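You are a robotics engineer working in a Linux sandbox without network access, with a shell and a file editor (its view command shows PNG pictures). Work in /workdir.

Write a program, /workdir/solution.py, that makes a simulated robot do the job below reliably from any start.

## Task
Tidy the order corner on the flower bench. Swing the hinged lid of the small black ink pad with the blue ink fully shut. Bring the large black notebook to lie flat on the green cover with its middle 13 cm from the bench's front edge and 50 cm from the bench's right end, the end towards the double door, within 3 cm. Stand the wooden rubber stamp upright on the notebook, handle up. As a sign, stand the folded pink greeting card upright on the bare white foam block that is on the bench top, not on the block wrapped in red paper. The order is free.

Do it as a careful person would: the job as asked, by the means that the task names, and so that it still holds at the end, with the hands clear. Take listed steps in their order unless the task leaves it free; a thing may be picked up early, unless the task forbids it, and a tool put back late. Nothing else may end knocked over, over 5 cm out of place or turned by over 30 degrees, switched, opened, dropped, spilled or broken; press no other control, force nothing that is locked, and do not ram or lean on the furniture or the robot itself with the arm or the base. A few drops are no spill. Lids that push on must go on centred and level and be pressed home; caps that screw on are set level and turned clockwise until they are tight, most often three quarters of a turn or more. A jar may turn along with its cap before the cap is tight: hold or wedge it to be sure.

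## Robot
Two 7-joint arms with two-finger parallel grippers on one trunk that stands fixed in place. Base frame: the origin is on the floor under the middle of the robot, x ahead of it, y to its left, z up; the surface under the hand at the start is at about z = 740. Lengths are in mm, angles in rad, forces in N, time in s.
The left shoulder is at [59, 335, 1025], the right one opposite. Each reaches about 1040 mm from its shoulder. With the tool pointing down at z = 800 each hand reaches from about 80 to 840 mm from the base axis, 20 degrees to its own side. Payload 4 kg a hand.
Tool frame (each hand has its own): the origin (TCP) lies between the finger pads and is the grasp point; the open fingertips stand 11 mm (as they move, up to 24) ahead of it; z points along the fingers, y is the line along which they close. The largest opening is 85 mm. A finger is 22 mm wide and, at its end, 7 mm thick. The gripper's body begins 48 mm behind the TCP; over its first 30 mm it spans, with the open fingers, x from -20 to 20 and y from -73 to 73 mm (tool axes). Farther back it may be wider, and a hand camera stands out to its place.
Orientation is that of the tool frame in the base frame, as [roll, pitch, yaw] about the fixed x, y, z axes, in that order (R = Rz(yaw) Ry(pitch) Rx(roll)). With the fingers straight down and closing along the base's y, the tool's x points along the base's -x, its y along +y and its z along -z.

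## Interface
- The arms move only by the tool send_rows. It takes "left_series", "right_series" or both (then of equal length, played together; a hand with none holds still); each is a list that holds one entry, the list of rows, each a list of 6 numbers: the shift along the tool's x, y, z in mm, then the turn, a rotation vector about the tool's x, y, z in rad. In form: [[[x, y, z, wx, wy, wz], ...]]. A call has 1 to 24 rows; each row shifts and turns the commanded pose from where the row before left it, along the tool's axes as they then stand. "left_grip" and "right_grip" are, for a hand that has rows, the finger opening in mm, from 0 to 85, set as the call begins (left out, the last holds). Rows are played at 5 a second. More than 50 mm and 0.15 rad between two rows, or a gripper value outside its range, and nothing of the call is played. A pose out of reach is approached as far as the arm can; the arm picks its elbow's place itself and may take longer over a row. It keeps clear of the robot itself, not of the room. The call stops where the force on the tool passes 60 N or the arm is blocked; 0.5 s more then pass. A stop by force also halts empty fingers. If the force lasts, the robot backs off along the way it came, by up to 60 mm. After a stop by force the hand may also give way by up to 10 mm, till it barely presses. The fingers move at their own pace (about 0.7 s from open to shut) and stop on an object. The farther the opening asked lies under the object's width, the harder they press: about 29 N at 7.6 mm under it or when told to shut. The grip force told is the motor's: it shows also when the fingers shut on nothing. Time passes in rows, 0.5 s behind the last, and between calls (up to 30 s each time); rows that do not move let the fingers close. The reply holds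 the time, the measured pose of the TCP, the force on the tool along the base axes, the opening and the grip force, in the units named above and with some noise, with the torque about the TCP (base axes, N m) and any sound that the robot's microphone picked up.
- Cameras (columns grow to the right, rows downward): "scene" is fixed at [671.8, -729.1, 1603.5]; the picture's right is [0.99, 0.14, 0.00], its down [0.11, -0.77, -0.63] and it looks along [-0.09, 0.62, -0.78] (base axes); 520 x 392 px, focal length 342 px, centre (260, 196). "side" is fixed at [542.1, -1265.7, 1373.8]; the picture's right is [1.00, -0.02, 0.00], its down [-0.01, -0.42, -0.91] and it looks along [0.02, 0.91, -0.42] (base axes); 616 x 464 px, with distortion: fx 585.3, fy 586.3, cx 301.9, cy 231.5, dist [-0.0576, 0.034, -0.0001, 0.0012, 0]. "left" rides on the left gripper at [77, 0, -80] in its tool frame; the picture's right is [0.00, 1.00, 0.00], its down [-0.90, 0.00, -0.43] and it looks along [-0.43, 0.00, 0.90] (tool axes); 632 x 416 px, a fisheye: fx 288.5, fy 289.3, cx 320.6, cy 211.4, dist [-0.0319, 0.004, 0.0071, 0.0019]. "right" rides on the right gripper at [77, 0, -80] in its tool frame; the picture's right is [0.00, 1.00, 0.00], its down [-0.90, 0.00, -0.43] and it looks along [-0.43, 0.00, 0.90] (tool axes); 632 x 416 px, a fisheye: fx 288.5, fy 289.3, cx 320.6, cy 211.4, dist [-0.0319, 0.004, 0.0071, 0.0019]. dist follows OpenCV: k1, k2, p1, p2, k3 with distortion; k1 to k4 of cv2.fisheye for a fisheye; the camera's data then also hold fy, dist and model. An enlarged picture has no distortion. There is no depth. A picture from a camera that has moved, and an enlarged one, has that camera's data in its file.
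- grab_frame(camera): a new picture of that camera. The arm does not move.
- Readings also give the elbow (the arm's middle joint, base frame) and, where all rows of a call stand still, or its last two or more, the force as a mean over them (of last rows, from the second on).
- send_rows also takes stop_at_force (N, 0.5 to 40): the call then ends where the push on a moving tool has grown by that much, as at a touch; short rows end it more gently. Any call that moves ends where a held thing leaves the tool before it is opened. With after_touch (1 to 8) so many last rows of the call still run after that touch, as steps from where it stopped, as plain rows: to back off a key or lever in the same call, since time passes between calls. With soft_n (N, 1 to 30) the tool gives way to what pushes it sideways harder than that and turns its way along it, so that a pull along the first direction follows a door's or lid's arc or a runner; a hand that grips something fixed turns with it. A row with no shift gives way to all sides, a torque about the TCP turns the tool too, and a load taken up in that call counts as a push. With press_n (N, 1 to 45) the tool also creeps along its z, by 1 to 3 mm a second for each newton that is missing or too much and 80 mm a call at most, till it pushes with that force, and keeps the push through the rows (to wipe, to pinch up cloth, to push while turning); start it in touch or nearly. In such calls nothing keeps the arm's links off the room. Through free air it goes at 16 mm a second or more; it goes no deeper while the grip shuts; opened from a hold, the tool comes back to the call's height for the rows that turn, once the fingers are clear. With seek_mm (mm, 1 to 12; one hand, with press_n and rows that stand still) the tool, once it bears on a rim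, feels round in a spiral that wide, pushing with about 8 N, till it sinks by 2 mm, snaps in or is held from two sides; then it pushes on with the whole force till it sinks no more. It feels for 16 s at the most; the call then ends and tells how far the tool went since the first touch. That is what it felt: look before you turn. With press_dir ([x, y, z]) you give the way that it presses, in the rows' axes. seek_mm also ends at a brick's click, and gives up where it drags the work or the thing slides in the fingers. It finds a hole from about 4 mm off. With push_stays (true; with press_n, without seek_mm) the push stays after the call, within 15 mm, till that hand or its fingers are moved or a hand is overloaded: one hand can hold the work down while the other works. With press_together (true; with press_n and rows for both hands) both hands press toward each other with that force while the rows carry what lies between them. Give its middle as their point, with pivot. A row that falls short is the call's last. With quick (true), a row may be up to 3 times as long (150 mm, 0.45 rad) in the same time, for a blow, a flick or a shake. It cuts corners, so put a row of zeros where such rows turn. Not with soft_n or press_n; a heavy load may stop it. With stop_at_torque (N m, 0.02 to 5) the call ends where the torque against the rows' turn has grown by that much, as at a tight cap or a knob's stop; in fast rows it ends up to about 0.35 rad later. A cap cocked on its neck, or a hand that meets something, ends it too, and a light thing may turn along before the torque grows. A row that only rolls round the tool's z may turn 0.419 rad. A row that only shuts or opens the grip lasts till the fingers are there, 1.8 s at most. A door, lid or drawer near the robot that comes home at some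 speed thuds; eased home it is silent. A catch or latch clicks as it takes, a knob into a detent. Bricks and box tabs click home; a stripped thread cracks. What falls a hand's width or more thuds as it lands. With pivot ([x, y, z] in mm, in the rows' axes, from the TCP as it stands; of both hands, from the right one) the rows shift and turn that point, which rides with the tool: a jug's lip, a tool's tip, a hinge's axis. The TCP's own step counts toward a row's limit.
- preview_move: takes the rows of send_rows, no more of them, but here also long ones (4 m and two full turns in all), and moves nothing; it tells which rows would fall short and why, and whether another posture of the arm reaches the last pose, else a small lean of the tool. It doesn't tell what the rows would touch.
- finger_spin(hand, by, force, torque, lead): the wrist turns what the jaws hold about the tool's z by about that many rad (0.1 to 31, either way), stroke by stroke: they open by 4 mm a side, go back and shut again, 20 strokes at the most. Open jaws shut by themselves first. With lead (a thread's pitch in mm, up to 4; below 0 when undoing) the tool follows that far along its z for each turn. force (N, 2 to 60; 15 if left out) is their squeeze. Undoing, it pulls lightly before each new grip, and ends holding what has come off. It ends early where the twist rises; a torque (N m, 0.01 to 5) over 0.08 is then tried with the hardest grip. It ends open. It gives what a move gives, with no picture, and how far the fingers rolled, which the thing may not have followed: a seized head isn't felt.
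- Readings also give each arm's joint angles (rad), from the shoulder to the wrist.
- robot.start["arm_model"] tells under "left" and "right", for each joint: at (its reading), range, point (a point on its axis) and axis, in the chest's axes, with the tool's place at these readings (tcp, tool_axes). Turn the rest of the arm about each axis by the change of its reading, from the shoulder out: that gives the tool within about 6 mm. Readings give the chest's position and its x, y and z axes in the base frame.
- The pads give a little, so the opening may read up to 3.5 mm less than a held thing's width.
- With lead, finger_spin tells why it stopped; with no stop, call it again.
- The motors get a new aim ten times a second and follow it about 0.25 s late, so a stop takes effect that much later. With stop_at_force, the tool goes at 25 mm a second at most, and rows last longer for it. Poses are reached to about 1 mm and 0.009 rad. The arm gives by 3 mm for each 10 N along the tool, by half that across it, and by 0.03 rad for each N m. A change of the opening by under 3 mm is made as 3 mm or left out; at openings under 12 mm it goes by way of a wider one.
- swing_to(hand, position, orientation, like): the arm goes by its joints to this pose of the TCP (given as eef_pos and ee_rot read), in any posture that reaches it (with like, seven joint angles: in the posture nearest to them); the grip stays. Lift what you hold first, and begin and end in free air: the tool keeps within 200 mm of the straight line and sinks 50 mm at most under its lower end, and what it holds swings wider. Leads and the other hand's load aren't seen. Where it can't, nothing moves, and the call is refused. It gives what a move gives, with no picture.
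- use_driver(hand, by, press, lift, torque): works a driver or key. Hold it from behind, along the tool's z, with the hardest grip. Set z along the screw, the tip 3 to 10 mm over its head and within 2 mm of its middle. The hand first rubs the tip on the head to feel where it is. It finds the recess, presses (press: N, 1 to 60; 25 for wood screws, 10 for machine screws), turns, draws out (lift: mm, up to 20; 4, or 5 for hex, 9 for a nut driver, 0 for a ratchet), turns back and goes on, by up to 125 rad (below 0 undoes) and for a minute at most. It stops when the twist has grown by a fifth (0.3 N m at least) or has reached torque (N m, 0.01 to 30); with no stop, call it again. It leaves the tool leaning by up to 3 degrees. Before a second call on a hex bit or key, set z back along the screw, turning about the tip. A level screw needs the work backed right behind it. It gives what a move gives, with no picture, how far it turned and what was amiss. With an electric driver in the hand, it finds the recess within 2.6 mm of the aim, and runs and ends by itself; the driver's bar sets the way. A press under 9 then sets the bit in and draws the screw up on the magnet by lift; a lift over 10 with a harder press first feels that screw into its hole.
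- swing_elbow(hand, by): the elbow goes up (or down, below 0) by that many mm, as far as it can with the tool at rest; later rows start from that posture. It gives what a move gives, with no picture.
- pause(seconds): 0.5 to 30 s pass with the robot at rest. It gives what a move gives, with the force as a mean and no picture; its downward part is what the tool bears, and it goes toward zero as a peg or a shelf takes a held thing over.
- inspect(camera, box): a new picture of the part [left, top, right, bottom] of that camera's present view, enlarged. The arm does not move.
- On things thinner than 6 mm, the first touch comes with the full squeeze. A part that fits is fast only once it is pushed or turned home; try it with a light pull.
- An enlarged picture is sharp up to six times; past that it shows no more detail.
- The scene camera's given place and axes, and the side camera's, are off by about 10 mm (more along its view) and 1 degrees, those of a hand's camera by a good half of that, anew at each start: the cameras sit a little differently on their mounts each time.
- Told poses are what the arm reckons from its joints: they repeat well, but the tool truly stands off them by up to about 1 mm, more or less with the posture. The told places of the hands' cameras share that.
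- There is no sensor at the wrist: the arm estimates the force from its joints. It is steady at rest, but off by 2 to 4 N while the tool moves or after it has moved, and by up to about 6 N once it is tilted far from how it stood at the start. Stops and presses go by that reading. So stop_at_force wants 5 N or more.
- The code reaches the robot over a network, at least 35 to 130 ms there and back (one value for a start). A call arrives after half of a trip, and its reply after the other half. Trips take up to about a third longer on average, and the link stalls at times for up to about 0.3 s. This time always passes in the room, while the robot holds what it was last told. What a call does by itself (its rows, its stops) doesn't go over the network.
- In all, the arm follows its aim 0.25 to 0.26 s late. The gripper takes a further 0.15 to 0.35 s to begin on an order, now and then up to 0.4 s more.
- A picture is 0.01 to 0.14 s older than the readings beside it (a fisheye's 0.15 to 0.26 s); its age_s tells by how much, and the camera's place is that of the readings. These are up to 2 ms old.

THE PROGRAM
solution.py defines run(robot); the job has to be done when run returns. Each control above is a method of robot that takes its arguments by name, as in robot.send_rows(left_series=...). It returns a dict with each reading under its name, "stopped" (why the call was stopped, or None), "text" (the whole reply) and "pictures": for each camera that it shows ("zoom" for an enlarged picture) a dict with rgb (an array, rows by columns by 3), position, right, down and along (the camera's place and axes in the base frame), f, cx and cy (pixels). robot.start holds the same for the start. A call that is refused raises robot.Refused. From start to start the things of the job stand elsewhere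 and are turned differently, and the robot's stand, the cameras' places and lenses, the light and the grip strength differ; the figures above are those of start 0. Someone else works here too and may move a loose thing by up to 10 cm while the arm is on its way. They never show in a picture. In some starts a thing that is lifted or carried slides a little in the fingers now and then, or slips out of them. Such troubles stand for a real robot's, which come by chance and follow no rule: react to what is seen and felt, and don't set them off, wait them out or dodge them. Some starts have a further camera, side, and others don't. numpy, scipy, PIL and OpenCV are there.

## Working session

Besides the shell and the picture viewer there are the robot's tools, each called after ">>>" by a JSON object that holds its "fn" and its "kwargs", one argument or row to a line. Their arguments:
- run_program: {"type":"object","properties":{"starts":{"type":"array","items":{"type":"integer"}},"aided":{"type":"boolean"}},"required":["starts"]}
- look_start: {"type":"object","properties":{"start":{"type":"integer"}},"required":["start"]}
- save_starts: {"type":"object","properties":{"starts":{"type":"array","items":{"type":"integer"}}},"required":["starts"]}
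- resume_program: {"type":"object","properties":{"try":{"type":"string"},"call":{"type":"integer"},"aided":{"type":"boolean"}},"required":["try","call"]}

Start 0 reads:
t: 0.0
left_eef_pos: [428.1, 169.1, 1058.3]
left_ee_rot: [-3.141, 0.0, 3.142]
left_ft_force: [0.0, 0.0, 0.0]
left_torque: [0.0, 0.0, 0.0]
left_finger_gap: 85.2
left_grip_force: 0.1
left_joint angles: [-0.098, 0.293, -0.679, 1.543, 0.187, 1.37, 2.545]
left_elbow: [176.9, 348.0, 1429.1]
right_eef_pos: [420.4, -187.3, 1097.7]
right_ee_rot: [3.14, 0.002, 3.138]
right_ft_force: [0.0, 0.0, 0.0]
right_torque: [0.0, 0.0, 0.0]
right_finger_gap: 85.2
right_grip_force: 0.1
right_joint angles: [-0.271, 0.271, -0.857, 1.475, 0.204, 1.485, 2.555]
right_elbow: [162.1, -366.1, 1431.1]
chest position: [0.1, -0.1, 1025.0]
chest axes: [[1.0, -0.0002, 0.0], [0.0002, 1.0, 0.0], [0.0, 0.0, 1.0]]
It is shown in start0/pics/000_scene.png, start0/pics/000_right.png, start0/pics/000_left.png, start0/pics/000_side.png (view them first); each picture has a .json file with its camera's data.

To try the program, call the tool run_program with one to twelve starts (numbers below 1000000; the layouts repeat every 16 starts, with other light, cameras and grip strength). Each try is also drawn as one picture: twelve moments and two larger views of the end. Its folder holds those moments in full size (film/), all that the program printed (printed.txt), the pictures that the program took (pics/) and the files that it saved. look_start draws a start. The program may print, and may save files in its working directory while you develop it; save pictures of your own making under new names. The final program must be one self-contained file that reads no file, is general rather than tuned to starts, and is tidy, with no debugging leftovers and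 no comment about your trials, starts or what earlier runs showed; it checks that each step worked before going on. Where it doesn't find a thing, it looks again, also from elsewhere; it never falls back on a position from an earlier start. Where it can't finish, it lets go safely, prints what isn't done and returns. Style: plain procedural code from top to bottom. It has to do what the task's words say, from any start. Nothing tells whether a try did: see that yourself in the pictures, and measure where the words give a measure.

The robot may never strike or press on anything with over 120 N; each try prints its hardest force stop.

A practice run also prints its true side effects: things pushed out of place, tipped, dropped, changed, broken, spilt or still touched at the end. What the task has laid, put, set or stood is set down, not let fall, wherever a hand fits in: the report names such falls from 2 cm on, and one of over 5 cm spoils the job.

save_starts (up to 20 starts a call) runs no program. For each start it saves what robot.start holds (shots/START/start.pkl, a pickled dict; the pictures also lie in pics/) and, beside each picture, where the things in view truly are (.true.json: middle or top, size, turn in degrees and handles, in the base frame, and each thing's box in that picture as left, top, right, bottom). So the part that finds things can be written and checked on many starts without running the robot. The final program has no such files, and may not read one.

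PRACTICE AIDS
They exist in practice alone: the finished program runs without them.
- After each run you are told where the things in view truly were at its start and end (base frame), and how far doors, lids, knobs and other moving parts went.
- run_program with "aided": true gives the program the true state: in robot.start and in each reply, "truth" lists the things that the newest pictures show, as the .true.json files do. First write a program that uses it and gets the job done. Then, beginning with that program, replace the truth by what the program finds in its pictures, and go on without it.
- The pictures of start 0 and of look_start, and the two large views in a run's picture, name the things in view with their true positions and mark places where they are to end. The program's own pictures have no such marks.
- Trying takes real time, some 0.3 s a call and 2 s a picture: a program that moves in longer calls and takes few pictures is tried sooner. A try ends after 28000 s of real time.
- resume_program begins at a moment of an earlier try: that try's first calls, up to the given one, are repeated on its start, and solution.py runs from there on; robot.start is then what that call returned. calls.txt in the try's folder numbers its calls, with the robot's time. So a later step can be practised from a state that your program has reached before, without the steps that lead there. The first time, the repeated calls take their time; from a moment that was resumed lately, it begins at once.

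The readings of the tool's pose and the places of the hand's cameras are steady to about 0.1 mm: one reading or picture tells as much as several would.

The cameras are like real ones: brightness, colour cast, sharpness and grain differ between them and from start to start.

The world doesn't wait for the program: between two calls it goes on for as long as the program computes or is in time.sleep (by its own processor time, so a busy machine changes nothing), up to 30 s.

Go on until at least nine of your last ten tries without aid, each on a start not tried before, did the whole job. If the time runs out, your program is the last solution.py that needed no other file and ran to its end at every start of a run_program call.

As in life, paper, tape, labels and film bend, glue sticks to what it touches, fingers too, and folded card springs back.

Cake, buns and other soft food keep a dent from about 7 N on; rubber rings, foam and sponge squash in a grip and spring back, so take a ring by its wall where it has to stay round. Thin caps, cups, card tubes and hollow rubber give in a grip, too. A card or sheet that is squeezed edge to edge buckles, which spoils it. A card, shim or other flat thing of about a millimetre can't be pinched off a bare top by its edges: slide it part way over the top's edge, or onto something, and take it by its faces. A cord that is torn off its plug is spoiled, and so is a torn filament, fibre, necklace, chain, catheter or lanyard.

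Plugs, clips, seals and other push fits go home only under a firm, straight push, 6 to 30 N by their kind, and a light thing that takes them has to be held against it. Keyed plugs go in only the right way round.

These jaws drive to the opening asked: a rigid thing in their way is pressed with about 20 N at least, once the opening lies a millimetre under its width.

```bash
cd /workdir; ls -laR . | head -60; for f in start0/pics/*.json; do echo $f; cat $f; echo; done; nproc; free -g; python3 -c "import cv2, scipy, numpy, sys; print(sys.version, cv2.__version__, scipy.__version__, numpy.__version__)"; pip list 2>/dev/null
```

```text
.:
total 16
drwxr-xr-x  4 agent agent 4096 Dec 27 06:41 .
drwxr-xr-x 22 root  root  4096 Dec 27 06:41 ..
drwxr-xr-x  2 agent agent 4096 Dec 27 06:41 pics
drwxr-xr-x  3 agent agent 4096 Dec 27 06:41 start0

./pics:
total 8
drwxr-xr-x 2 agent agent 4096 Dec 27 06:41 .
drwxr-xr-x 4 agent agent 4096 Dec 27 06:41 ..

./start0:
total 12
drwxr-xr-x 3 agent agent 4096 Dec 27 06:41 .
drwxr-xr-x 4 agent agent 4096 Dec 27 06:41 ..
drwxr-xr-x 2 agent agent 4096 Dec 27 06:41 pics

./start0/pics:
total 1540
drwxr-xr-x 2 agent agent   4096 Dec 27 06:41 .
drwxr-xr-x 3 agent agent   4096 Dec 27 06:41 ..
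-rw-r--r-- 1 agent agent    268 Jan  1  1970 000_left.json
-rw-r--r-- 1 agent agent 397851 Jan  1  1970 000_left.png
-rw-r--r-- 1 agent agent    269 Jan  1  1970 000_right.json
-rw-r--r-- 1 agent agent 370606 Jan  1  1970 000_right.png
-rw-r--r-- 1 agent agent    196 Jan  1  1970 000_scene.json
-rw-r--r-- 1 agent agent 350106 Jan  1  1970 000_scene.png
-rw-r--r-- 1 agent agent    276 Jan  1  1970 000_side.json
-rw-r--r-- 1 agent agent 425499 Jan  1  1970 000_side.png
start0/pics/000_left.json
{"position": [352.0, 168.0, 1138.2], "right": [-0.0007, 1.0, -0.0009], "down": [0.902, 0.0011, 0.4317], "along": [0.4317, -0.0005, -0.902], "f": 288.5, "cx": 320.6, "cy": 211.4, "fy": 289.3, "dist": [-0.0319, 0.004, 0.0071, 0.0019], "model": "fisheye", "age_s": 0.161}
start0/pics/000_right.json
{"position": [342.9, -186.7, 1177.5], "right": [0.0022, 1.0, 0.0023], "down": [0.9014, -0.0029, 0.4331], "along": [0.4331, 0.0011, -0.9014], "f": 288.5, "cx": 320.6, "cy": 211.4, "fy": 289.3, "dist": [-0.0319, 0.004, 0.0071, 0.0019], "model": "fisheye", "age_s": 0.212}
start0/pics/000_scene.json
{"position": [671.8, -729.1, 1603.5], "right": [0.9897, 0.1433, 0.0], "down": [0.1117, -0.7715, -0.6263], "along": [-0.0898, 0.6199, -0.7796], "f": 341.9, "cx": 260.0, "cy": 196.0, "age_s": 0.107}
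start0/pics/000_side.json
{"position": [542.1, -1265.7, 1373.8], "right": [0.9998, -0.0204, 0.0], "down": [-0.0085, -0.4171, -0.9088], "along": [0.0186, 0.9086, -0.4172], "f": 585.3, "cx": 301.9, "cy": 231.5, "fy": 586.3, "dist": [-0.0576, 0.034, -0.0001, 0.0012, 0], "model": "radial", "age_s": 0.103}
2
               total        used        free      shared  buff/cache   available
Mem:               3           0           3           0           0           3
Swap:              0           0           0
3.13.15 (main, Aug  5 2026, 12:25:43) [GCC 15.3.0] 4.12.0 1.16.1 2.3.5
```

View /workdir/start0/pics/000_scene.png

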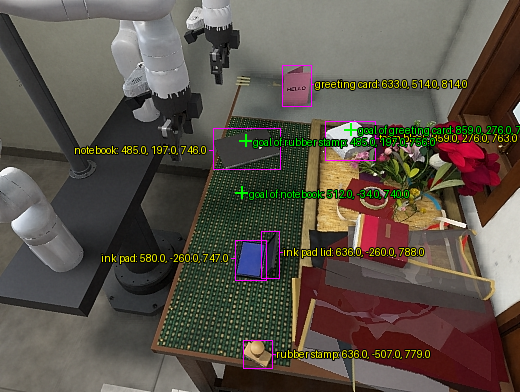

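View /workdir/start0/pics/000_side.png

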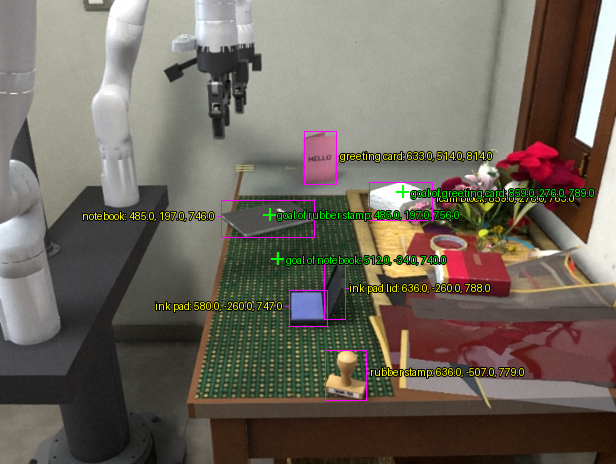

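View /workdir/start0/pics/000_left.png

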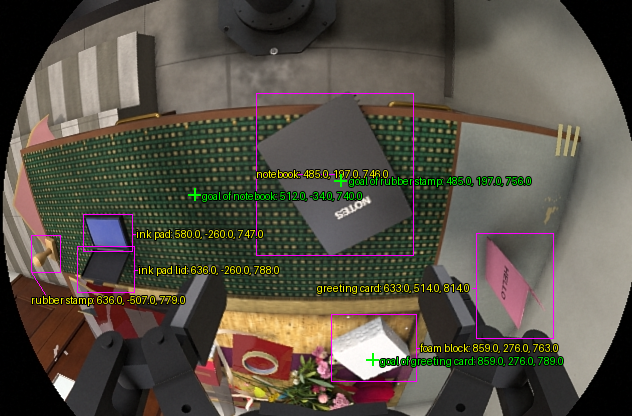

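View /workdir/start0/pics/000_right.png

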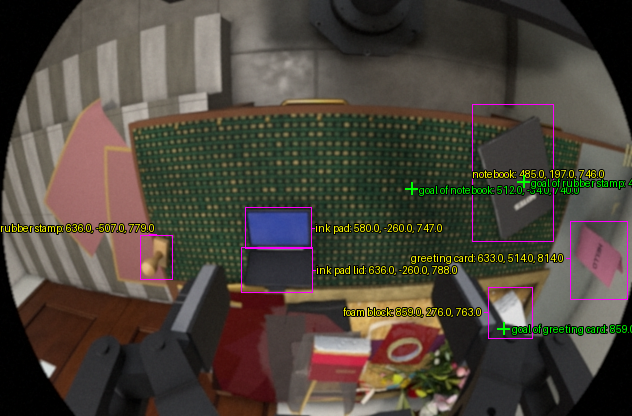

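>>> {"fn": "save_starts", "kwargs": {
  "starts": [0,1,2,3,4,5,6,7,8,9,10,11,12,13,14,15]
}}

```text
shots/0: start.pkl, pics/000_scene.true.json, pics/000_right.true.json, pics/000_left.true.json, pics/000_side.true.json
shots/1: start.pkl, pics/000_scene.true.json, pics/000_right.true.json, pics/000_left.true.json, pics/000_side.true.json
shots/2: start.pkl, pics/000_scene.true.json, pics/000_right.true.json, pics/000_left.true.json, pics/000_side.true.json
shots/3: start.pkl, pics/000_scene.true.json, pics/000_right.true.json, pics/000_left.true.json, pics/000_side.true.json
shots/4: start.pkl, pics/000_scene.true.json, pics/000_right.true.json, pics/000_left.true.json, pics/000_side.true.json
shots/5: start.pkl, pics/000_scene.true.json, pics/000_right.true.json, pics/000_left.true.json, pics/000_side.true.json
shots/6: start.pkl, pics/000_scene.true.json, pics/000_right.true.json, pics/000_left.true.json, pics/000_side.true.json
shots/7: start.pkl, pics/000_scene.true.json, pics/000_right.true.json, pics/000_left.true.json, pics/000_side.true.json
shots/8: start.pkl, pics/000_scene.true.json, pics/000_right.true.json, pics/000_left.true.json, pics/000_side.true.json
shots/9: start.pkl, pics/000_scene.true.json, pics/000_right.true.json, pics/000_left.true.json, pics/000_side.true.json
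shots/10: start.pkl, pics/000_scene.true.json, pics/000_right.true.json, pics/000_left.true.json, pics/000_side.true.json
shots/11: start.pkl, pics/000_scene.true.json, pics/000_right.true.json, pics/000_left.true.json, pics/000_side.true.json
shots/12: start.pkl, pics/000_scene.true.json, pics/000_right.true.json, pics/000_left.true.json, pics/000_side.true.json
shots/13: start.pkl, pics/000_scene.true.json, pics/000_right.true.json, pics/000_left.true.json, pics/000_side.true.json
shots/14: start.pkl, pics/000_scene.true.json, pics/000_right.true.json, pics/000_left.true.json, pics/000_side.true.json
shots/15: start.pkl, pics/000_scene.true.json, pics/000_right.true.json, pics/000_left.true.json, pics/000_side.true.json
```

```bash
cd /workdir; ls -la shots/0 shots/0/pics; cat shots/0/pics/000_scene.true.json; echo; python3 -c "
import pickle
d=pickle.load(open('shots/0/start.pkl','rb'))
for k,v in d.items():
    if k=='pictures':
        for c,p in v.items(): print(c,{a:(b if a!='rgb' else b.shape) for a,b in p.items()})
    else: print(k, ':', v)
"
```

```text
shots/0:
total 2996
drwxr-xr-x  3 agent agent    4096 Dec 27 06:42 .
drwxr-xr-x 18 agent agent    4096 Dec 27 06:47 ..
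drwxr-xr-x  2 agent agent    4096 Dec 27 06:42 pics
-rw-r--r--  1 agent agent 3051768 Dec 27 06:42 start.pkl

shots/0/pics:
total 1584
drwxr-xr-x 2 agent agent   4096 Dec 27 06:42 .
drwxr-xr-x 3 agent agent   4096 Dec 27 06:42 ..
-rw-r--r-- 1 agent agent    268 Jan  1  1970 000_left.json
-rw-r--r-- 1 agent agent 404232 Jan  1  1970 000_left.png
-rw-r--r-- 1 agent agent   1213 Jan  1  1970 000_left.true.json
-rw-r--r-- 1 agent agent    269 Jan  1  1970 000_right.json
-rw-r--r-- 1 agent agent 377875 Jan  1  1970 000_right.png
-rw-r--r-- 1 agent agent   1218 Jan  1  1970 000_right.true.json
-rw-r--r-- 1 agent agent    196 Jan  1  1970 000_scene.json
-rw-r--r-- 1 agent agent 350934 Jan  1  1970 000_scene.png
-rw-r--r-- 1 agent agent   1217 Jan  1  1970 000_scene.true.json
-rw-r--r-- 1 agent agent    276 Jan  1  1970 000_side.json
-rw-r--r-- 1 agent agent 438394 Jan  1  1970 000_side.png
-rw-r--r-- 1 agent agent   1218 Jan  1  1970 000_side.true.json
{"time_s": 0.0, "things": [{"name": "ink pad lid", "centre": [636.0, -260.0, 788.0], "moves": "turns", "axis": [0.0, 1.0, 0.0], "pivot": [617.0, -260.0, 754.0], "now": 110.2, "shut_open": [0.0, 150.0], "box": [261, 231, 279, 278]}, {"name": "notebook", "centre": [485.0, 197.0, 746.0], "size": [155.0, 210.0, 13.0], "yaw": -60.0, "tilt": 0, "foot_top_z": [740.0, 753.0], "box": [213, 128, 280, 169]}, {"name": "green bench cover", "top": [512.0, -74.0, 740.0], "size": [892.0, 240.0], "yaw": -90.0}, {"name": "rubber stamp", "centre": [636.0, -507.0, 779.0], "size": [62.0, 32.0, 78.0], "yaw": -19.0, "tilt": 0, "foot_top_z": [740.0, 818.0], "box": [243, 340, 272, 368]}, {"name": "greeting card", "centre": [633.0, 514.0, 814.0], "size": [105.0, 56.0, 148.0], "yaw": 17.0, "tilt": 0, "foot_top_z": [740.0, 888.0], "handles": [[641.0, 488.0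, 880.0]], "box": [282, 65, 311, 106]}, {"name": "foam block", "centre": [859.0, 276.0, 763.0], "size": [120.0, 133.0, 46.0], "yaw": -54.0, "tilt": 0, "foot_top_z": [740.0, 786.0], "box": [325, 121, 375, 160]}, {"name": "ink pad", "centre": [580.0, -260.0, 747.0], "size": [72.0, 110.0, 14.0], "yaw": 0.0, "tilt": 0, "foot_top_z": [740.0, 754.0], "box": [235, 240, 266, 280]}]}
stopped : None
text : t: 0.0
left_eef_pos: [428.1, 169.1, 1058.3]
left_ee_rot: [-3.141, 0.0, 3.142]
left_ft_force: [0.0, 0.0, 0.0]
left_torque: [0.0, 0.0, 0.0]
left_finger_gap: 85.2
left_grip_force: 0.1
left_joint angles: [-0.098, 0.293, -0.679, 1.543, 0.187, 1.37, 2.545]
left_elbow: [176.9, 348.0, 1429.1]
right_eef_pos: [420.4, -187.3, 1097.7]
right_ee_rot: [3.14, 0.002, 3.138]
right_ft_force: [0.0, 0.0, 0.0]
right_torque: [0.0, 0.0, 0.0]
right_finger_gap: 85.2
right_grip_force: 0.1
right_joint angles: [-0.271, 0.271, -0.857, 1.475, 0.204, 1.485, 2.555]
right_elbow: [162.1, -366.1, 1431.1]
chest position: [0.1, -0.1, 1025.0]
chest axes: [[1.0, -0.0002, 0.0], [0.0002, 1.0, 0.0], [0.0, 0.0, 1.0]]
t : 0.0
left_eef_pos : [428.1, 169.1, 1058.3]
left_ee_rot : [-3.141, 0.0, 3.142]
left_ft_force : [0.0, 0.0, 0.0]
left_torque : [0.0, 0.0, 0.0]
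left_finger_gap : 85.2
left_grip_force : 0.1
left_joint angles : [-0.098, 0.293, -0.679, 1.543, 0.187, 1.37, 2.545]
left_elbow : [176.9, 348.0, 1429.1]
right_eef_pos : [420.4, -187.3, 1097.7]
right_ee_rot : [3.14, 0.002, 3.138]
right_ft_force : [0.0, 0.0, 0.0]
right_torque : [0.0, 0.0, 0.0]
right_finger_gap : 85.2
right_grip_force : 0.1
right_joint angles : [-0.271, 0.271, -0.857, 1.475, 0.204, 1.485, 2.555]
right_elbow : [162.1, -366.1, 1431.1]
chest position : [0.1, -0.1, 1025.0]
chest axes : [[1.0, -0.0002, 0.0], [0.0002, 1.0, 0.0], [0.0, 0.0, 1.0]]
scene {'position': array([ 671.8, -729.1, 1603.5]), 'right': array([0.9897, 0.1433, 0.    ]), 'down': array([ 0.1117, -0.7715, -0.6263]), 'along': array([-0.0898,  0.6199, -0.7796]), 'f': 341.9, 'cx': 260.0, 'cy': 196.0, 'age_s': 0.107, 'rgb': (392, 520, 3)}
right {'position': array([ 342.9, -186.7, 1177.5]), 'right': array([0.0022, 1.    , 0.0023]), 'down': array([ 0.9014, -0.0029,  0.4331]), 'along': array([ 0.4331,  0.0011, -0.9014]), 'f': 288.5, 'cx': 320.6, 'cy': 211.4, 'fy': 289.3, 'dist': array([-0.0319,  0.004 ,  0.0071,  0.0019]), 'model': 'fisheye', 'age_s': 0.212, 'rgb': (416, 632, 3)}
left {'position': array([ 352. ,  168. , 1138.2]), 'right': array([-7.e-04,  1.e+00, -9.e-04]), 'down': array([0.902 , 0.0011, 0.4317]), 'along': array([ 4.317e-01, -5.000e-04, -9.020e-01]), 'f': 288.5, 'cx': 320.6, 'cy': 211.4, 'fy': 289.3, 'dist': array([-0.0319,  0.004 ,  0.0071,  0.0019]), 'model': 'fisheye', 'age_s': 0.161, 'rgb': (416, 632, 3)}
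side {'position': array([  542.1, -1265.7,  1373.8]), 'right': array([ 0.9998, -0.0204,  0.    ]), 'down': array([-0.0085, -0.4171, -0.9088]), 'along': array([ 0.0186,  0.9086, -0.4172]), 'f': 585.3, 'cx': 301.9, 'cy': 231.5, 'fy': 586.3, 'dist': array([-0.0576,  0.034 , -0.0001,  0.0012,  0.    ]), 'model': 'radial', 'age_s': 0.103, 'rgb': (464, 616, 3)}
arm_model : {'left': {'at': [-0.09809, 0.29322, -0.67928, 1.54252, 0.18605, 1.37096, 2.54434], 'range': [[-3.05433, 3.05433], [-2.19911, 2.19911], [-3.05433, 3.05433], [0.03491, 2.53073], [-3.05433, 3.05433], [-2.04204, 2.04204], [-3.05433, 3.05433]], 'point': [[60.0, 330.0, -128.4], [59.5, 335.3, 0.0], [119.3, 347.7, 201.4], [176.5, 348.3, 404.0], [342.1, 228.1, 363.9], [427.9, 169.6, 343.0], [427.9, 169.3, 175.5]], 'axis': [[0.0, 0.0, -1.0], [-0.098, 0.9952, 0.0], [0.2876, 0.0283, 0.9573], [0.5223, 0.8332, -0.1815], [0.8106, -0.5512, -0.1976], [0.5623, 0.8269, -0.0002], [0.0007, -0.0007, -1.0]], 'slides': [False, False, False, False, False, False, False], 'tcp': [428.0, 169.2, 33.5], 'tool_axes': [[-1.0, -0.0001, -0.0007], [-0.0001, 1.0, -0.0007], [0.0007, -0.0007, -1.0]]}, 'right': {'at': [-0.27105, 0.27105, -0.85696, 1.47411, 0.2042, 1.48615, 2.55429], 'range': [[-3.05433, 3.05433], [-2.19911, 2.19911], [-3.05433, 3.05433], [0.03491, 2.53073], [-3.05433, 3.05433], [-2.04204, 2.04204], [-3.05433, 3.05433]], 'point': [[60.0, -330.0, -128.4], [58.6, -335.2, 0.0], [111.1, -356.4, 202.7], [162.0, -366.2, 406.7], [331.9, -246.3, 391.0], [419.9, -187.9, 382.4], [420.2, -187.5, 215.0]], 'axis': [[0.0, 0.0, 1.0], [0.2677, 0.9635, 0.0], [-0.2579, 0.0717, -0.9635], [-0.5264, 0.8258, 0.2023], [-0.8313, -0.5499, 0.0813], [-0.5517, 0.8341, 0.0003], [-0.0025, -0.002, 1.0]], 'slides': [False, False, False, False, False, False, False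], 'tcp': [420.6, -187.2, 72.9], 'tool_axes': [[-1.0, 0.0029, -0.0025], [0.0029, 1.0, 0.002], [0.0025, 0.002, -1.0]]}}
```

```bash
cd /workdir; cat > tr.py <<'E'
import json,pickle,glob,os
def truth(s):
    T={}
    for f in sorted(glob.glob(f'/workdir/shots/{s}/pics/*.true.json')):
        for t in json.load(open(f))['things']:
            T.setdefault(t['name'],t)
    return T
def start(s): return pickle.load(open(f'/workdir/shots/{s}/start.pkl','rb'))
E
python3 -c "
from tr import *
for n in ['green bench cover','notebook','rubber stamp','greeting card','foam block','ink pad','ink pad lid']:
    print(n)
    for s in range(16):
        t=dict(truth(s).get(n,{})); t.pop('box',0); t.pop('name',0)
        print(s,t)
for s in range(16):
    d=start(s); print(s,list(truth(s).keys()).__len__(), d['left_eef_pos'],d['right_eef_pos'],d['left_ee_rot'],d['chest position'],d['pictures']['scene']['position'],d['pictures']['scene']['f'],d['pictures']['left']['f'], d['pictures']['left']['rgb'].shape, d['pictures']['left'].get('model'))
"
```

```text
green bench cover
0 {'top': [512.0, -74.0, 740.0], 'size': [892.0, 240.0], 'yaw': -90.0}
1 {'top': [512.0, -74.0, 740.0], 'size': [892.0, 240.0], 'yaw': -90.0}
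2 {'top': [462.0, -124.0, 740.0], 'size': [892.0, 240.0], 'yaw': -90.0}
3 {'top': [562.0, -124.0, 740.0], 'size': [892.0, 240.0], 'yaw': -90.0}
4 {'top': [512.0, -74.0, 740.0], 'size': [892.0, 240.0], 'yaw': -90.0}
5 {'top': [512.0, -24.0, 740.0], 'size': [892.0, 240.0], 'yaw': -90.0}
6 {'top': [512.0, -124.0, 740.0], 'size': [892.0, 240.0], 'yaw': -90.0}
7 {'top': [462.0, -74.0, 740.0], 'size': [892.0, 240.0], 'yaw': -90.0}
8 {'top': [512.0, -124.0, 740.0], 'size': [892.0, 240.0], 'yaw': -90.0}
9 {'top': [462.0, -74.0, 740.0], 'size': [892.0, 240.0], 'yaw': -90.0}
10 {'top': [512.0, -74.0, 740.0], 'size': [892.0, 240.0], 'yaw': -90.0}
11 {'top': [512.0, -74.0, 740.0], 'size': [892.0, 240.0], 'yaw': -90.0}
12 {'top': [512.0, -74.0, 740.0], 'size': [892.0, 240.0], 'yaw': -90.0}
13 {'top': [512.0, -74.0, 740.0], 'size': [892.0, 240.0], 'yaw': -90.0}
14 {'top': [462.0, -74.0, 740.0], 'size': [892.0, 240.0], 'yaw': -90.0}
15 {'top': [512.0, -124.0, 740.0], 'size': [892.0, 240.0], 'yaw': -90.0}
notebook
0 {'centre': [485.0, 197.0, 746.0], 'size': [155.0, 210.0, 13.0], 'yaw': -60.0, 'tilt': 0, 'foot_top_z': [740.0, 753.0]}
1 {'centre': [515.0, 41.0, 746.0], 'size': [155.0, 210.0, 13.0], 'yaw': -60.0, 'tilt': 0, 'foot_top_z': [740.0, 753.0]}
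2 {'centre': [437.0, 53.0, 746.0], 'size': [155.0, 210.0, 13.0], 'yaw': -60.0, 'tilt': 0, 'foot_top_z': [740.0, 753.0]}
3 {'centre': [532.0, 20.0, 746.0], 'size': [155.0, 210.0, 13.0], 'yaw': -60.0, 'tilt': 0, 'foot_top_z': [740.0, 753.0]}
4 {'centre': [477.0, 113.0, 746.0], 'size': [155.0, 210.0, 13.0], 'yaw': -60.0, 'tilt': 0, 'foot_top_z': [740.0, 753.0]}
5 {'centre': [505.0, 233.0, 746.0], 'size': [155.0, 210.0, 13.0], 'yaw': -60.0, 'tilt': 0, 'foot_top_z': [740.0, 753.0]}
6 {'centre': [485.0, 79.0, 746.0], 'size': [155.0, 210.0, 13.0], 'yaw': -60.0, 'tilt': 0, 'foot_top_z': [740.0, 753.0]}
7 {'centre': [536.0, 139.0, 746.0], 'size': [155.0, 210.0, 13.0], 'yaw': -60.0, 'tilt': 0, 'foot_top_z': [740.0, 753.0]}
8 {'centre': [532.0, 135.0, 746.0], 'size': [155.0, 210.0, 13.0], 'yaw': -60.0, 'tilt': 0, 'foot_top_z': [740.0, 753.0]}
9 {'centre': [519.0, 29.0, 746.0], 'size': [155.0, 210.0, 13.0], 'yaw': -60.0, 'tilt': 0, 'foot_top_z': [740.0, 753.0]}
10 {'centre': [475.0, 61.0, 746.0], 'size': [155.0, 210.0, 13.0], 'yaw': -60.0, 'tilt': 0, 'foot_top_z': [740.0, 753.0]}
11 {'centre': [524.0, 85.0, 746.0], 'size': [155.0, 210.0, 13.0], 'yaw': -60.0, 'tilt': 0, 'foot_top_z': [740.0, 753.0]}
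12 {'centre': [586.0, -58.0, 746.0], 'size': [155.0, 210.0, 13.0], 'yaw': -60.0, 'tilt': 0, 'foot_top_z': [740.0, 753.0]}
13 {'centre': [538.0, 69.0, 746.0], 'size': [155.0, 210.0, 13.0], 'yaw': -60.0, 'tilt': 0, 'foot_top_z': [740.0, 753.0]}
14 {'centre': [520.0, 132.0, 746.0], 'size': [155.0, 210.0, 13.0], 'yaw': -60.0, 'tilt': 0, 'foot_top_z': [740.0, 753.0]}
15 {'centre': [553.0, 106.0, 746.0], 'size': [155.0, 210.0, 13.0], 'yaw': -60.0, 'tilt': 0, 'foot_top_z': [740.0, 753.0]}
rubber stamp
0 {'centre': [636.0, -507.0, 779.0], 'size': [62.0, 32.0, 78.0], 'yaw': -19.0, 'tilt': 0, 'foot_top_z': [740.0, 818.0]}
1 {'centre': [416.0, -221.0, 779.0], 'size': [62.0, 32.0, 78.0], 'yaw': -23.0, 'tilt': 0, 'foot_top_z': [740.0, 818.0]}
2 {'centre': [482.0, -516.0, 779.0], 'size': [62.0, 32.0, 78.0], 'yaw': -144.0, 'tilt': 0, 'foot_top_z': [740.0, 818.0]}
3 {'centre': [707.0, -517.0, 779.0], 'size': [62.0, 32.0, 78.0], 'yaw': 144.0, 'tilt': 0, 'foot_top_z': [740.0, 818.0]}
4 {'centre': [606.0, -402.0, 779.0], 'size': [62.0, 32.0, 78.0], 'yaw': 15.0, 'tilt': 0, 'foot_top_z': [740.0, 818.0]}
5 {'centre': [434.0, -191.0, 779.0], 'size': [62.0, 32.0, 78.0], 'yaw': 65.0, 'tilt': 0, 'foot_top_z': [740.0, 818.0]}
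6 {'centre': [623.0, -458.0, 779.0], 'size': [62.0, 32.0, 78.0], 'yaw': 151.0, 'tilt': 0, 'foot_top_z': [740.0, 818.0]}
7 {'centre': [516.0, -481.0, 779.0], 'size': [62.0, 32.0, 78.0], 'yaw': 51.0, 'tilt': 0, 'foot_top_z': [740.0, 818.0]}
8 {'centre': [434.0, -259.0, 779.0], 'size': [62.0, 32.0, 78.0], 'yaw': -112.0, 'tilt': 0, 'foot_top_z': [740.0, 818.0]}
9 {'centre': [380.0, -396.0, 779.0], 'size': [62.0, 32.0, 78.0], 'yaw': -83.0, 'tilt': 0, 'foot_top_z': [740.0, 818.0]}
10 {'centre': [424.0, -213.0, 779.0], 'size': [62.0, 32.0, 78.0], 'yaw': -156.0, 'tilt': 0, 'foot_top_z': [740.0, 818.0]}
11 {'centre': [540.0, -472.0, 779.0], 'size': [62.0, 32.0, 78.0], 'yaw': 22.0, 'tilt': 0, 'foot_top_z': [740.0, 818.0]}
12 {'centre': [632.0, -484.0, 779.0], 'size': [62.0, 32.0, 78.0], 'yaw': 113.0, 'tilt': 0, 'foot_top_z': [740.0, 818.0]}
13 {'centre': [640.0, -359.0, 779.0], 'size': [62.0, 32.0, 78.0], 'yaw': 146.0, 'tilt': 0, 'foot_top_z': [740.0, 818.0]}
14 {'centre': [366.0, -295.0, 779.0], 'size': [62.0, 32.0, 78.0], 'yaw': 41.0, 'tilt': 0, 'foot_top_z': [740.0, 818.0]}
15 {'centre': [550.0, -439.0, 779.0], 'size': [62.0, 32.0, 78.0], 'yaw': -156.0, 'tilt': 0, 'foot_top_z': [740.0, 818.0]}
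greeting card
0 {'centre': [633.0, 514.0, 814.0], 'size': [105.0, 56.0, 148.0], 'yaw': 17.0, 'tilt': 0, 'foot_top_z': [740.0, 888.0], 'handles': [[641.0, 488.0, 880.0]]}
1 {'centre': [458.0, 361.0, 814.0], 'size': [105.0, 56.0, 148.0], 'yaw': -50.0, 'tilt': 0, 'foot_top_z': [740.0, 888.0], 'handles': [[437.0, 343.0, 880.0]]}
2 {'centre': [484.0, 317.0, 814.0], 'size': [105.0, 56.0, 148.0], 'yaw': -163.0, 'tilt': 0, 'foot_top_z': [740.0, 888.0], 'handles': [[476.0, 343.0, 880.0]]}
3 {'centre': [616.0, 432.0, 814.0], 'size': [105.0, 56.0, 148.0], 'yaw': 148.0, 'tilt': 0, 'foot_top_z': [740.0, 888.0], 'handles': [[630.0, 455.0, 880.0]]}
4 {'centre': [441.0, 337.0, 814.0], 'size': [105.0, 56.0, 148.0], 'yaw': -123.0, 'tilt': 0, 'foot_top_z': [740.0, 888.0], 'handles': [[418.0, 351.0, 880.0]]}
5 {'centre': [516.0, 567.0, 814.0], 'size': [105.0, 56.0, 148.0], 'yaw': -124.0, 'tilt': 0, 'foot_top_z': [740.0, 888.0], 'handles': [[493.0, 582.0, 880.0]]}
6 {'centre': [663.0, 450.0, 814.0], 'size': [105.0, 56.0, 148.0], 'yaw': 110.0, 'tilt': 0, 'foot_top_z': [740.0, 888.0], 'handles': [[689.0, 460.0, 880.0]]}
7 {'centre': [501.0, 558.0, 814.0], 'size': [105.0, 56.0, 148.0], 'yaw': -60.0, 'tilt': 0, 'foot_top_z': [740.0, 888.0], 'handles': [[477.0, 545.0, 880.0]]}
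8 {'centre': [468.0, 384.0, 814.0], 'size': [105.0, 56.0, 148.0], 'yaw': 103.0, 'tilt': 0, 'foot_top_z': [740.0, 888.0], 'handles': [[495.0, 390.0, 880.0]]}
9 {'centre': [497.0, 500.0, 814.0], 'size': [105.0, 56.0, 148.0], 'yaw': 114.0, 'tilt': 0, 'foot_top_z': [740.0, 888.0], 'handles': [[522.0, 512.0, 880.0]]}
10 {'centre': [558.0, 470.0, 814.0], 'size': [105.0, 56.0, 148.0], 'yaw': 115.0, 'tilt': 0, 'foot_top_z': [740.0, 888.0], 'handles': [[583.0, 482.0, 880.0]]}
11 {'centre': [430.0, 353.0, 814.0], 'size': [105.0, 56.0, 148.0], 'yaw': -103.0, 'tilt': 0, 'foot_top_z': [740.0, 888.0], 'handles': [[403.0, 359.0, 880.0]]}
12 {'centre': [446.0, 219.0, 814.0], 'size': [105.0, 56.0, 148.0], 'yaw': -134.0, 'tilt': 0, 'foot_top_z': [740.0, 888.0], 'handles': [[426.0, 238.0, 880.0]]}
13 {'centre': [562.0, 493.0, 814.0], 'size': [105.0, 56.0, 148.0], 'yaw': 71.0, 'tilt': 0, 'foot_top_z': [740.0, 888.0], 'handles': [[588.0, 484.0, 880.0]]}
14 {'centre': [557.0, 433.0, 814.0], 'size': [105.0, 56.0, 148.0], 'yaw': 75.0, 'tilt': 0, 'foot_top_z': [740.0, 888.0], 'handles': [[584.0, 426.0, 880.0]]}
15 {'centre': [432.0, 323.0, 814.0], 'size': [105.0, 56.0, 148.0], 'yaw': -62.0, 'tilt': 0, 'foot_top_z': [740.0, 888.0], 'handles': [[408.0, 311.0, 880.0]]}
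foam block
0 {'centre': [859.0, 276.0, 763.0], 'size': [120.0, 133.0, 46.0], 'yaw': -54.0, 'tilt': 0, 'foot_top_z': [740.0, 786.0]}
1 {'centre': [859.0, 276.0, 763.0], 'size': [120.0, 133.0, 46.0], 'yaw': -54.0, 'tilt': 0, 'foot_top_z': [740.0, 786.0]}
2 {'centre': [809.0, 226.0, 763.0], 'size': [120.0, 133.0, 46.0], 'yaw': -54.0, 'tilt': 0, 'foot_top_z': [740.0, 786.0]}
3 {'centre': [909.0, 226.0, 763.0], 'size': [120.0, 133.0, 46.0], 'yaw': -54.0, 'tilt': 0, 'foot_top_z': [740.0, 786.0]}
4 {'centre': [859.0, 276.0, 763.0], 'size': [120.0, 133.0, 46.0], 'yaw': -54.0, 'tilt': 0, 'foot_top_z': [740.0, 786.0]}
5 {'centre': [859.0, 326.0, 763.0], 'size': [120.0, 133.0, 46.0], 'yaw': -54.0, 'tilt': 0, 'foot_top_z': [740.0, 786.0]}
6 {'centre': [859.0, 226.0, 763.0], 'size': [120.0, 133.0, 46.0], 'yaw': -54.0, 'tilt': 0, 'foot_top_z': [740.0, 786.0]}
7 {'centre': [809.0, 276.0, 763.0], 'size': [120.0, 133.0, 46.0], 'yaw': -54.0, 'tilt': 0, 'foot_top_z': [740.0, 786.0]}
8 {'centre': [859.0, 226.0, 763.0], 'size': [120.0, 133.0, 46.0], 'yaw': -54.0, 'tilt': 0, 'foot_top_z': [740.0, 786.0]}
9 {'centre': [809.0, 276.0, 763.0], 'size': [120.0, 133.0, 46.0], 'yaw': -54.0, 'tilt': 0, 'foot_top_z': [740.0, 786.0]}
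10 {'centre': [859.0, 276.0, 763.0], 'size': [120.0, 133.0, 46.0], 'yaw': -54.0, 'tilt': 0, 'foot_top_z': [740.0, 786.0]}
11 {'centre': [859.0, 276.0, 763.0], 'size': [120.0, 133.0, 46.0], 'yaw': -54.0, 'tilt': 0, 'foot_top_z': [740.0, 786.0]}
12 {'centre': [859.0, 276.0, 763.0], 'size': [120.0, 133.0, 46.0], 'yaw': -54.0, 'tilt': 0, 'foot_top_z': [740.0, 786.0]}
13 {'centre': [859.0, 276.0, 763.0], 'size': [120.0, 133.0, 46.0], 'yaw': -54.0, 'tilt': 0, 'foot_top_z': [740.0, 786.0]}
14 {'centre': [809.0, 276.0, 763.0], 'size': [120.0, 133.0, 46.0], 'yaw': -54.0, 'tilt': 0, 'foot_top_z': [740.0, 786.0]}
15 {'centre': [859.0, 226.0, 763.0], 'size': [120.0, 133.0, 46.0], 'yaw': -54.0, 'tilt': 0, 'foot_top_z': [740.0, 786.0]}
ink pad
0 {'centre': [580.0, -260.0, 747.0], 'size': [72.0, 110.0, 14.0], 'yaw': 0.0, 'tilt': 0, 'foot_top_z': [740.0, 754.0]}
1 {'centre': [580.0, -260.0, 747.0], 'size': [72.0, 110.0, 14.0], 'yaw': 0.0, 'tilt': 0, 'foot_top_z': [740.0, 754.0]}
2 {'centre': [530.0, -310.0, 747.0], 'size': [72.0, 110.0, 14.0], 'yaw': 0.0, 'tilt': 0, 'foot_top_z': [740.0, 754.0]}
3 {'centre': [630.0, -310.0, 747.0], 'size': [72.0, 110.0, 14.0], 'yaw': 0.0, 'tilt': 0, 'foot_top_z': [740.0, 754.0]}
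4 {'centre': [580.0, -260.0, 747.0], 'size': [72.0, 110.0, 14.0], 'yaw': 0.0, 'tilt': 0, 'foot_top_z': [740.0, 754.0]}
5 {'centre': [580.0, -210.0, 747.0], 'size': [72.0, 110.0, 14.0], 'yaw': 0.0, 'tilt': 0, 'foot_top_z': [740.0, 754.0]}
6 {'centre': [580.0, -310.0, 747.0], 'size': [72.0, 110.0, 14.0], 'yaw': 0.0, 'tilt': 0, 'foot_top_z': [740.0, 754.0]}
7 {'centre': [530.0, -260.0, 747.0], 'size': [72.0, 110.0, 14.0], 'yaw': 0.0, 'tilt': 0, 'foot_top_z': [740.0, 754.0]}
8 {'centre': [580.0, -310.0, 747.0], 'size': [72.0, 110.0, 14.0], 'yaw': 0.0, 'tilt': 0, 'foot_top_z': [740.0, 754.0]}
9 {'centre': [530.0, -260.0, 747.0], 'size': [72.0, 110.0, 14.0], 'yaw': 0.0, 'tilt': 0, 'foot_top_z': [740.0, 754.0]}
10 {'centre': [580.0, -260.0, 747.0], 'size': [72.0, 110.0, 14.0], 'yaw': 0.0, 'tilt': 0, 'foot_top_z': [740.0, 754.0]}
11 {'centre': [580.0, -260.0, 747.0], 'size': [72.0, 110.0, 14.0], 'yaw': 0.0, 'tilt': 0, 'foot_top_z': [740.0, 754.0]}
12 {'centre': [580.0, -260.0, 747.0], 'size': [72.0, 110.0, 14.0], 'yaw': 0.0, 'tilt': 0, 'foot_top_z': [740.0, 754.0]}
13 {'centre': [580.0, -260.0, 747.0], 'size': [72.0, 110.0, 14.0], 'yaw': 0.0, 'tilt': 0, 'foot_top_z': [740.0, 754.0]}
14 {'centre': [530.0, -260.0, 747.0], 'size': [72.0, 110.0, 14.0], 'yaw': 0.0, 'tilt': 0, 'foot_top_z': [740.0, 754.0]}
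15 {'centre': [580.0, -310.0, 747.0], 'size': [72.0, 110.0, 14.0], 'yaw': 0.0, 'tilt': 0, 'foot_top_z': [740.0, 754.0]}
ink pad lid
0 {'centre': [636.0, -260.0, 788.0], 'moves': 'turns', 'axis': [0.0, 1.0, 0.0], 'pivot': [617.0, -260.0, 754.0], 'now': 110.2, 'shut_open': [0.0, 150.0]}
1 {'centre': [636.0, -260.0, 788.0], 'moves': 'turns', 'axis': [0.0, 1.0, 0.0], 'pivot': [617.0, -260.0, 754.0], 'now': 110.2, 'shut_open': [0.0, 150.0]}
2 {'centre': [586.0, -310.0, 788.0], 'moves': 'turns', 'axis': [0.0, 1.0, 0.0], 'pivot': [567.0, -310.0, 754.0], 'now': 110.2, 'shut_open': [0.0, 150.0]}
3 {'centre': [686.0, -310.0, 788.0], 'moves': 'turns', 'axis': [0.0, 1.0, 0.0], 'pivot': [667.0, -310.0, 754.0], 'now': 110.2, 'shut_open': [0.0, 150.0]}
4 {'centre': [636.0, -260.0, 788.0], 'moves': 'turns', 'axis': [0.0, 1.0, 0.0], 'pivot': [617.0, -260.0, 754.0], 'now': 110.2, 'shut_open': [0.0, 150.0]}
5 {'centre': [636.0, -210.0, 788.0], 'moves': 'turns', 'axis': [0.0, 1.0, 0.0], 'pivot': [617.0, -210.0, 754.0], 'now': 110.2, 'shut_open': [0.0, 150.0]}
6 {'centre': [636.0, -310.0, 788.0], 'moves': 'turns', 'axis': [0.0, 1.0, 0.0], 'pivot': [617.0, -310.0, 754.0], 'now': 110.2, 'shut_open': [0.0, 150.0]}
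7 {'centre': [586.0, -260.0, 788.0], 'moves': 'turns', 'axis': [0.0, 1.0, 0.0], 'pivot': [567.0, -260.0, 754.0], 'now': 110.2, 'shut_open': [0.0, 150.0]}
8 {'centre': [636.0, -310.0, 788.0], 'moves': 'turns', 'axis': [0.0, 1.0, 0.0], 'pivot': [617.0, -310.0, 754.0], 'now': 110.2, 'shut_open': [0.0, 150.0]}
9 {'centre': [586.0, -260.0, 788.0], 'moves': 'turns', 'axis': [0.0, 1.0, 0.0], 'pivot': [567.0, -260.0, 754.0], 'now': 110.2, 'shut_open': [0.0, 150.0]}
10 {'centre': [636.0, -260.0, 788.0], 'moves': 'turns', 'axis': [0.0, 1.0, 0.0], 'pivot': [617.0, -260.0, 754.0], 'now': 110.2, 'shut_open': [0.0, 150.0]}
11 {'centre': [636.0, -260.0, 788.0], 'moves': 'turns', 'axis': [0.0, 1.0, 0.0], 'pivot': [617.0, -260.0, 754.0], 'now': 110.2, 'shut_open': [0.0, 150.0]}
12 {'centre': [636.0, -260.0, 788.0], 'moves': 'turns', 'axis': [0.0, 1.0, 0.0], 'pivot': [617.0, -260.0, 754.0], 'now': 110.2, 'shut_open': [0.0, 150.0]}
13 {'centre': [636.0, -260.0, 788.0], 'moves': 'turns', 'axis': [0.0, 1.0, 0.0], 'pivot': [617.0, -260.0, 754.0], 'now': 110.2, 'shut_open': [0.0, 150.0]}
14 {'centre': [586.0, -260.0, 788.0], 'moves': 'turns', 'axis': [0.0, 1.0, 0.0], 'pivot': [567.0, -260.0, 754.0], 'now': 110.2, 'shut_open': [0.0, 150.0]}
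15 {'centre': [636.0, -310.0, 788.0], 'moves': 'turns', 'axis': [0.0, 1.0, 0.0], 'pivot': [617.0, -310.0, 754.0], 'now': 110.2, 'shut_open': [0.0, 150.0]}
0 7 [428.1, 169.1, 1058.3] [420.4, -187.3, 1097.7] [-3.141, 0.0, 3.142] [0.1, -0.1, 1025.0] [ 671.8 -729.1 1603.5] 341.9 288.5 (416, 632, 3) fisheye
1 7 [428.1, 168.0, 1064.1] [459.8, -291.3, 1079.1] [3.142, 0.0, 3.142] [-0.2, 0.2, 1024.8] [ 293.3 -828.6 1377. ] 370.6 288.5 (416, 632, 3) fisheye
2 16 [538.3, 76.1, 1007.9] [508.6, -366.6, 1022.1] [-3.14, 0.002, 3.142] [-0.1, 0.0, 1024.5] [1003.5 -480.4 1669.5] 415.7 288.5 (416, 632, 3) fisheye
3 8 [453.7, 72.9, 1077.2] [486.3, -242.7, 1021.8] [-3.141, 0.0, 3.14] [0.0, 0.1, 1024.9] [  768.1 -1215.5  1585.4] 512.2 288.5 (416, 632, 3) fisheye
4 7 [441.0, 129.3, 1048.1] [415.8, -198.0, 1108.1] [3.141, 0.0, 3.141] [0.1, -0.0, 1024.8] [  675.9 -1059.7  1759.7] 484.1 288.5 (416, 632, 3) fisheye
5 7 [497.1, 219.9, 1044.2] [443.9, -122.7, 1098.7] [-3.141, 0.0, -3.142] [0.2, 0.1, 1024.7] [ 676.1 -805.9 1430.4] 354.9 288.5 (416, 632, 3) fisheye
6 8 [444.8, 114.8, 1058.1] [467.5, -276.2, 1041.7] [-3.141, 0.0, 3.14] [-0.0, 0.1, 1024.7] [ 515.  -904.3 1433. ] 350.1 288.5 (416, 632, 3) fisheye
7 12 [520.0, 158.4, 1037.8] [470.3, -272.7, 1044.9] [3.141, 0.0, 3.141] [0.0, -0.1, 1024.7] [1033.  -310.2 1779.8] 470.6 288.5 (416, 632, 3) fisheye
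8 9 [441.8, 127.2, 1090.6] [469.8, -273.5, 1029.4] [3.142, 0.0, -3.142] [-0.1, 0.1, 1024.6] [ 566.9 -775.8 1601.6] 332.9 288.5 (416, 632, 3) fisheye
9 7 [445.5, 114.2, 1049.1] [410.1, -207.4, 1090.1] [-3.141, 0.0, 3.141] [0.0, -0.1, 1024.9] [  450.2 -1143.3  1627.9] 497.3 288.5 (416, 632, 3) fisheye
10 11 [501.8, 207.5, 1022.5] [472.5, -269.1, 1007.5] [3.142, 0.0, -3.141] [-0.0, -0.0, 1024.6] [ 904.9 -568.8 1682.8] 382.7 288.5 (416, 632, 3) fisheye
11 8 [521.6, 153.0, 1016.1] [454.5, -298.2, 1101.0] [3.142, 0.0, 3.141] [0.0, 0.0, 1024.9] [ 776.4 -872.2 1385.6] 371.0 288.5 (416, 632, 3) fisheye
12 9 [455.7, 61.0, 1116.2] [495.3, -384.3, 1024.1] [3.141, 0.0, -3.141] [-0.2, 0.1, 1024.7] [1053.1 -513.8 1668.2] 424.9 288.5 (416, 632, 3) fisheye
13 7 [435.2, 148.8, 1059.8] [419.9, -188.6, 1081.9] [-3.141, 0.0, -3.141] [-0.1, 0.1, 1024.7] [1103.2 -604.5 1547.6] 430.6 288.5 (416, 632, 3) fisheye
14 11 [505.9, 198.8, 1045.4] [485.3, -244.9, 1033.9] [-3.141, 0.0, -3.141] [-0.0, 0.1, 1024.6] [ 944.4 -741.1 1457.4] 398.5 288.5 (416, 632, 3) fisheye
15 8 [527.6, 130.4, 1020.0] [489.3, -236.4, 1062.3] [3.142, 0.0, -3.141] [-0.1, -0.1, 1024.8] [ 755.1 -698.3 1667.9] 351.1 288.5 (416, 632, 3) fisheye
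```

```bash
cd /workdir; mkdir -p v; python3 -c "
import cv2,numpy as np
for cam in ['scene','left','right']:
  for k in range(2):
    ims=[cv2.resize(cv2.imread(f'shots/{s}/pics/000_{cam}.png'),(520,392) if cam=='scene' else (632,416)) for s in range(k*8,k*8+8)]
    for i,im in enumerate(ims): cv2.putText(im,str(k*8+i),(5,25),0,0.9,(0,255,255),2)
    ims.append(ims[0]*0)
    cv2.imwrite(f'v/m_{cam}{k}.png',np.vstack([np.hstack(ims[i*3:i*3+3]) for i in range(3)]))
"
```

```text
(no output)
```

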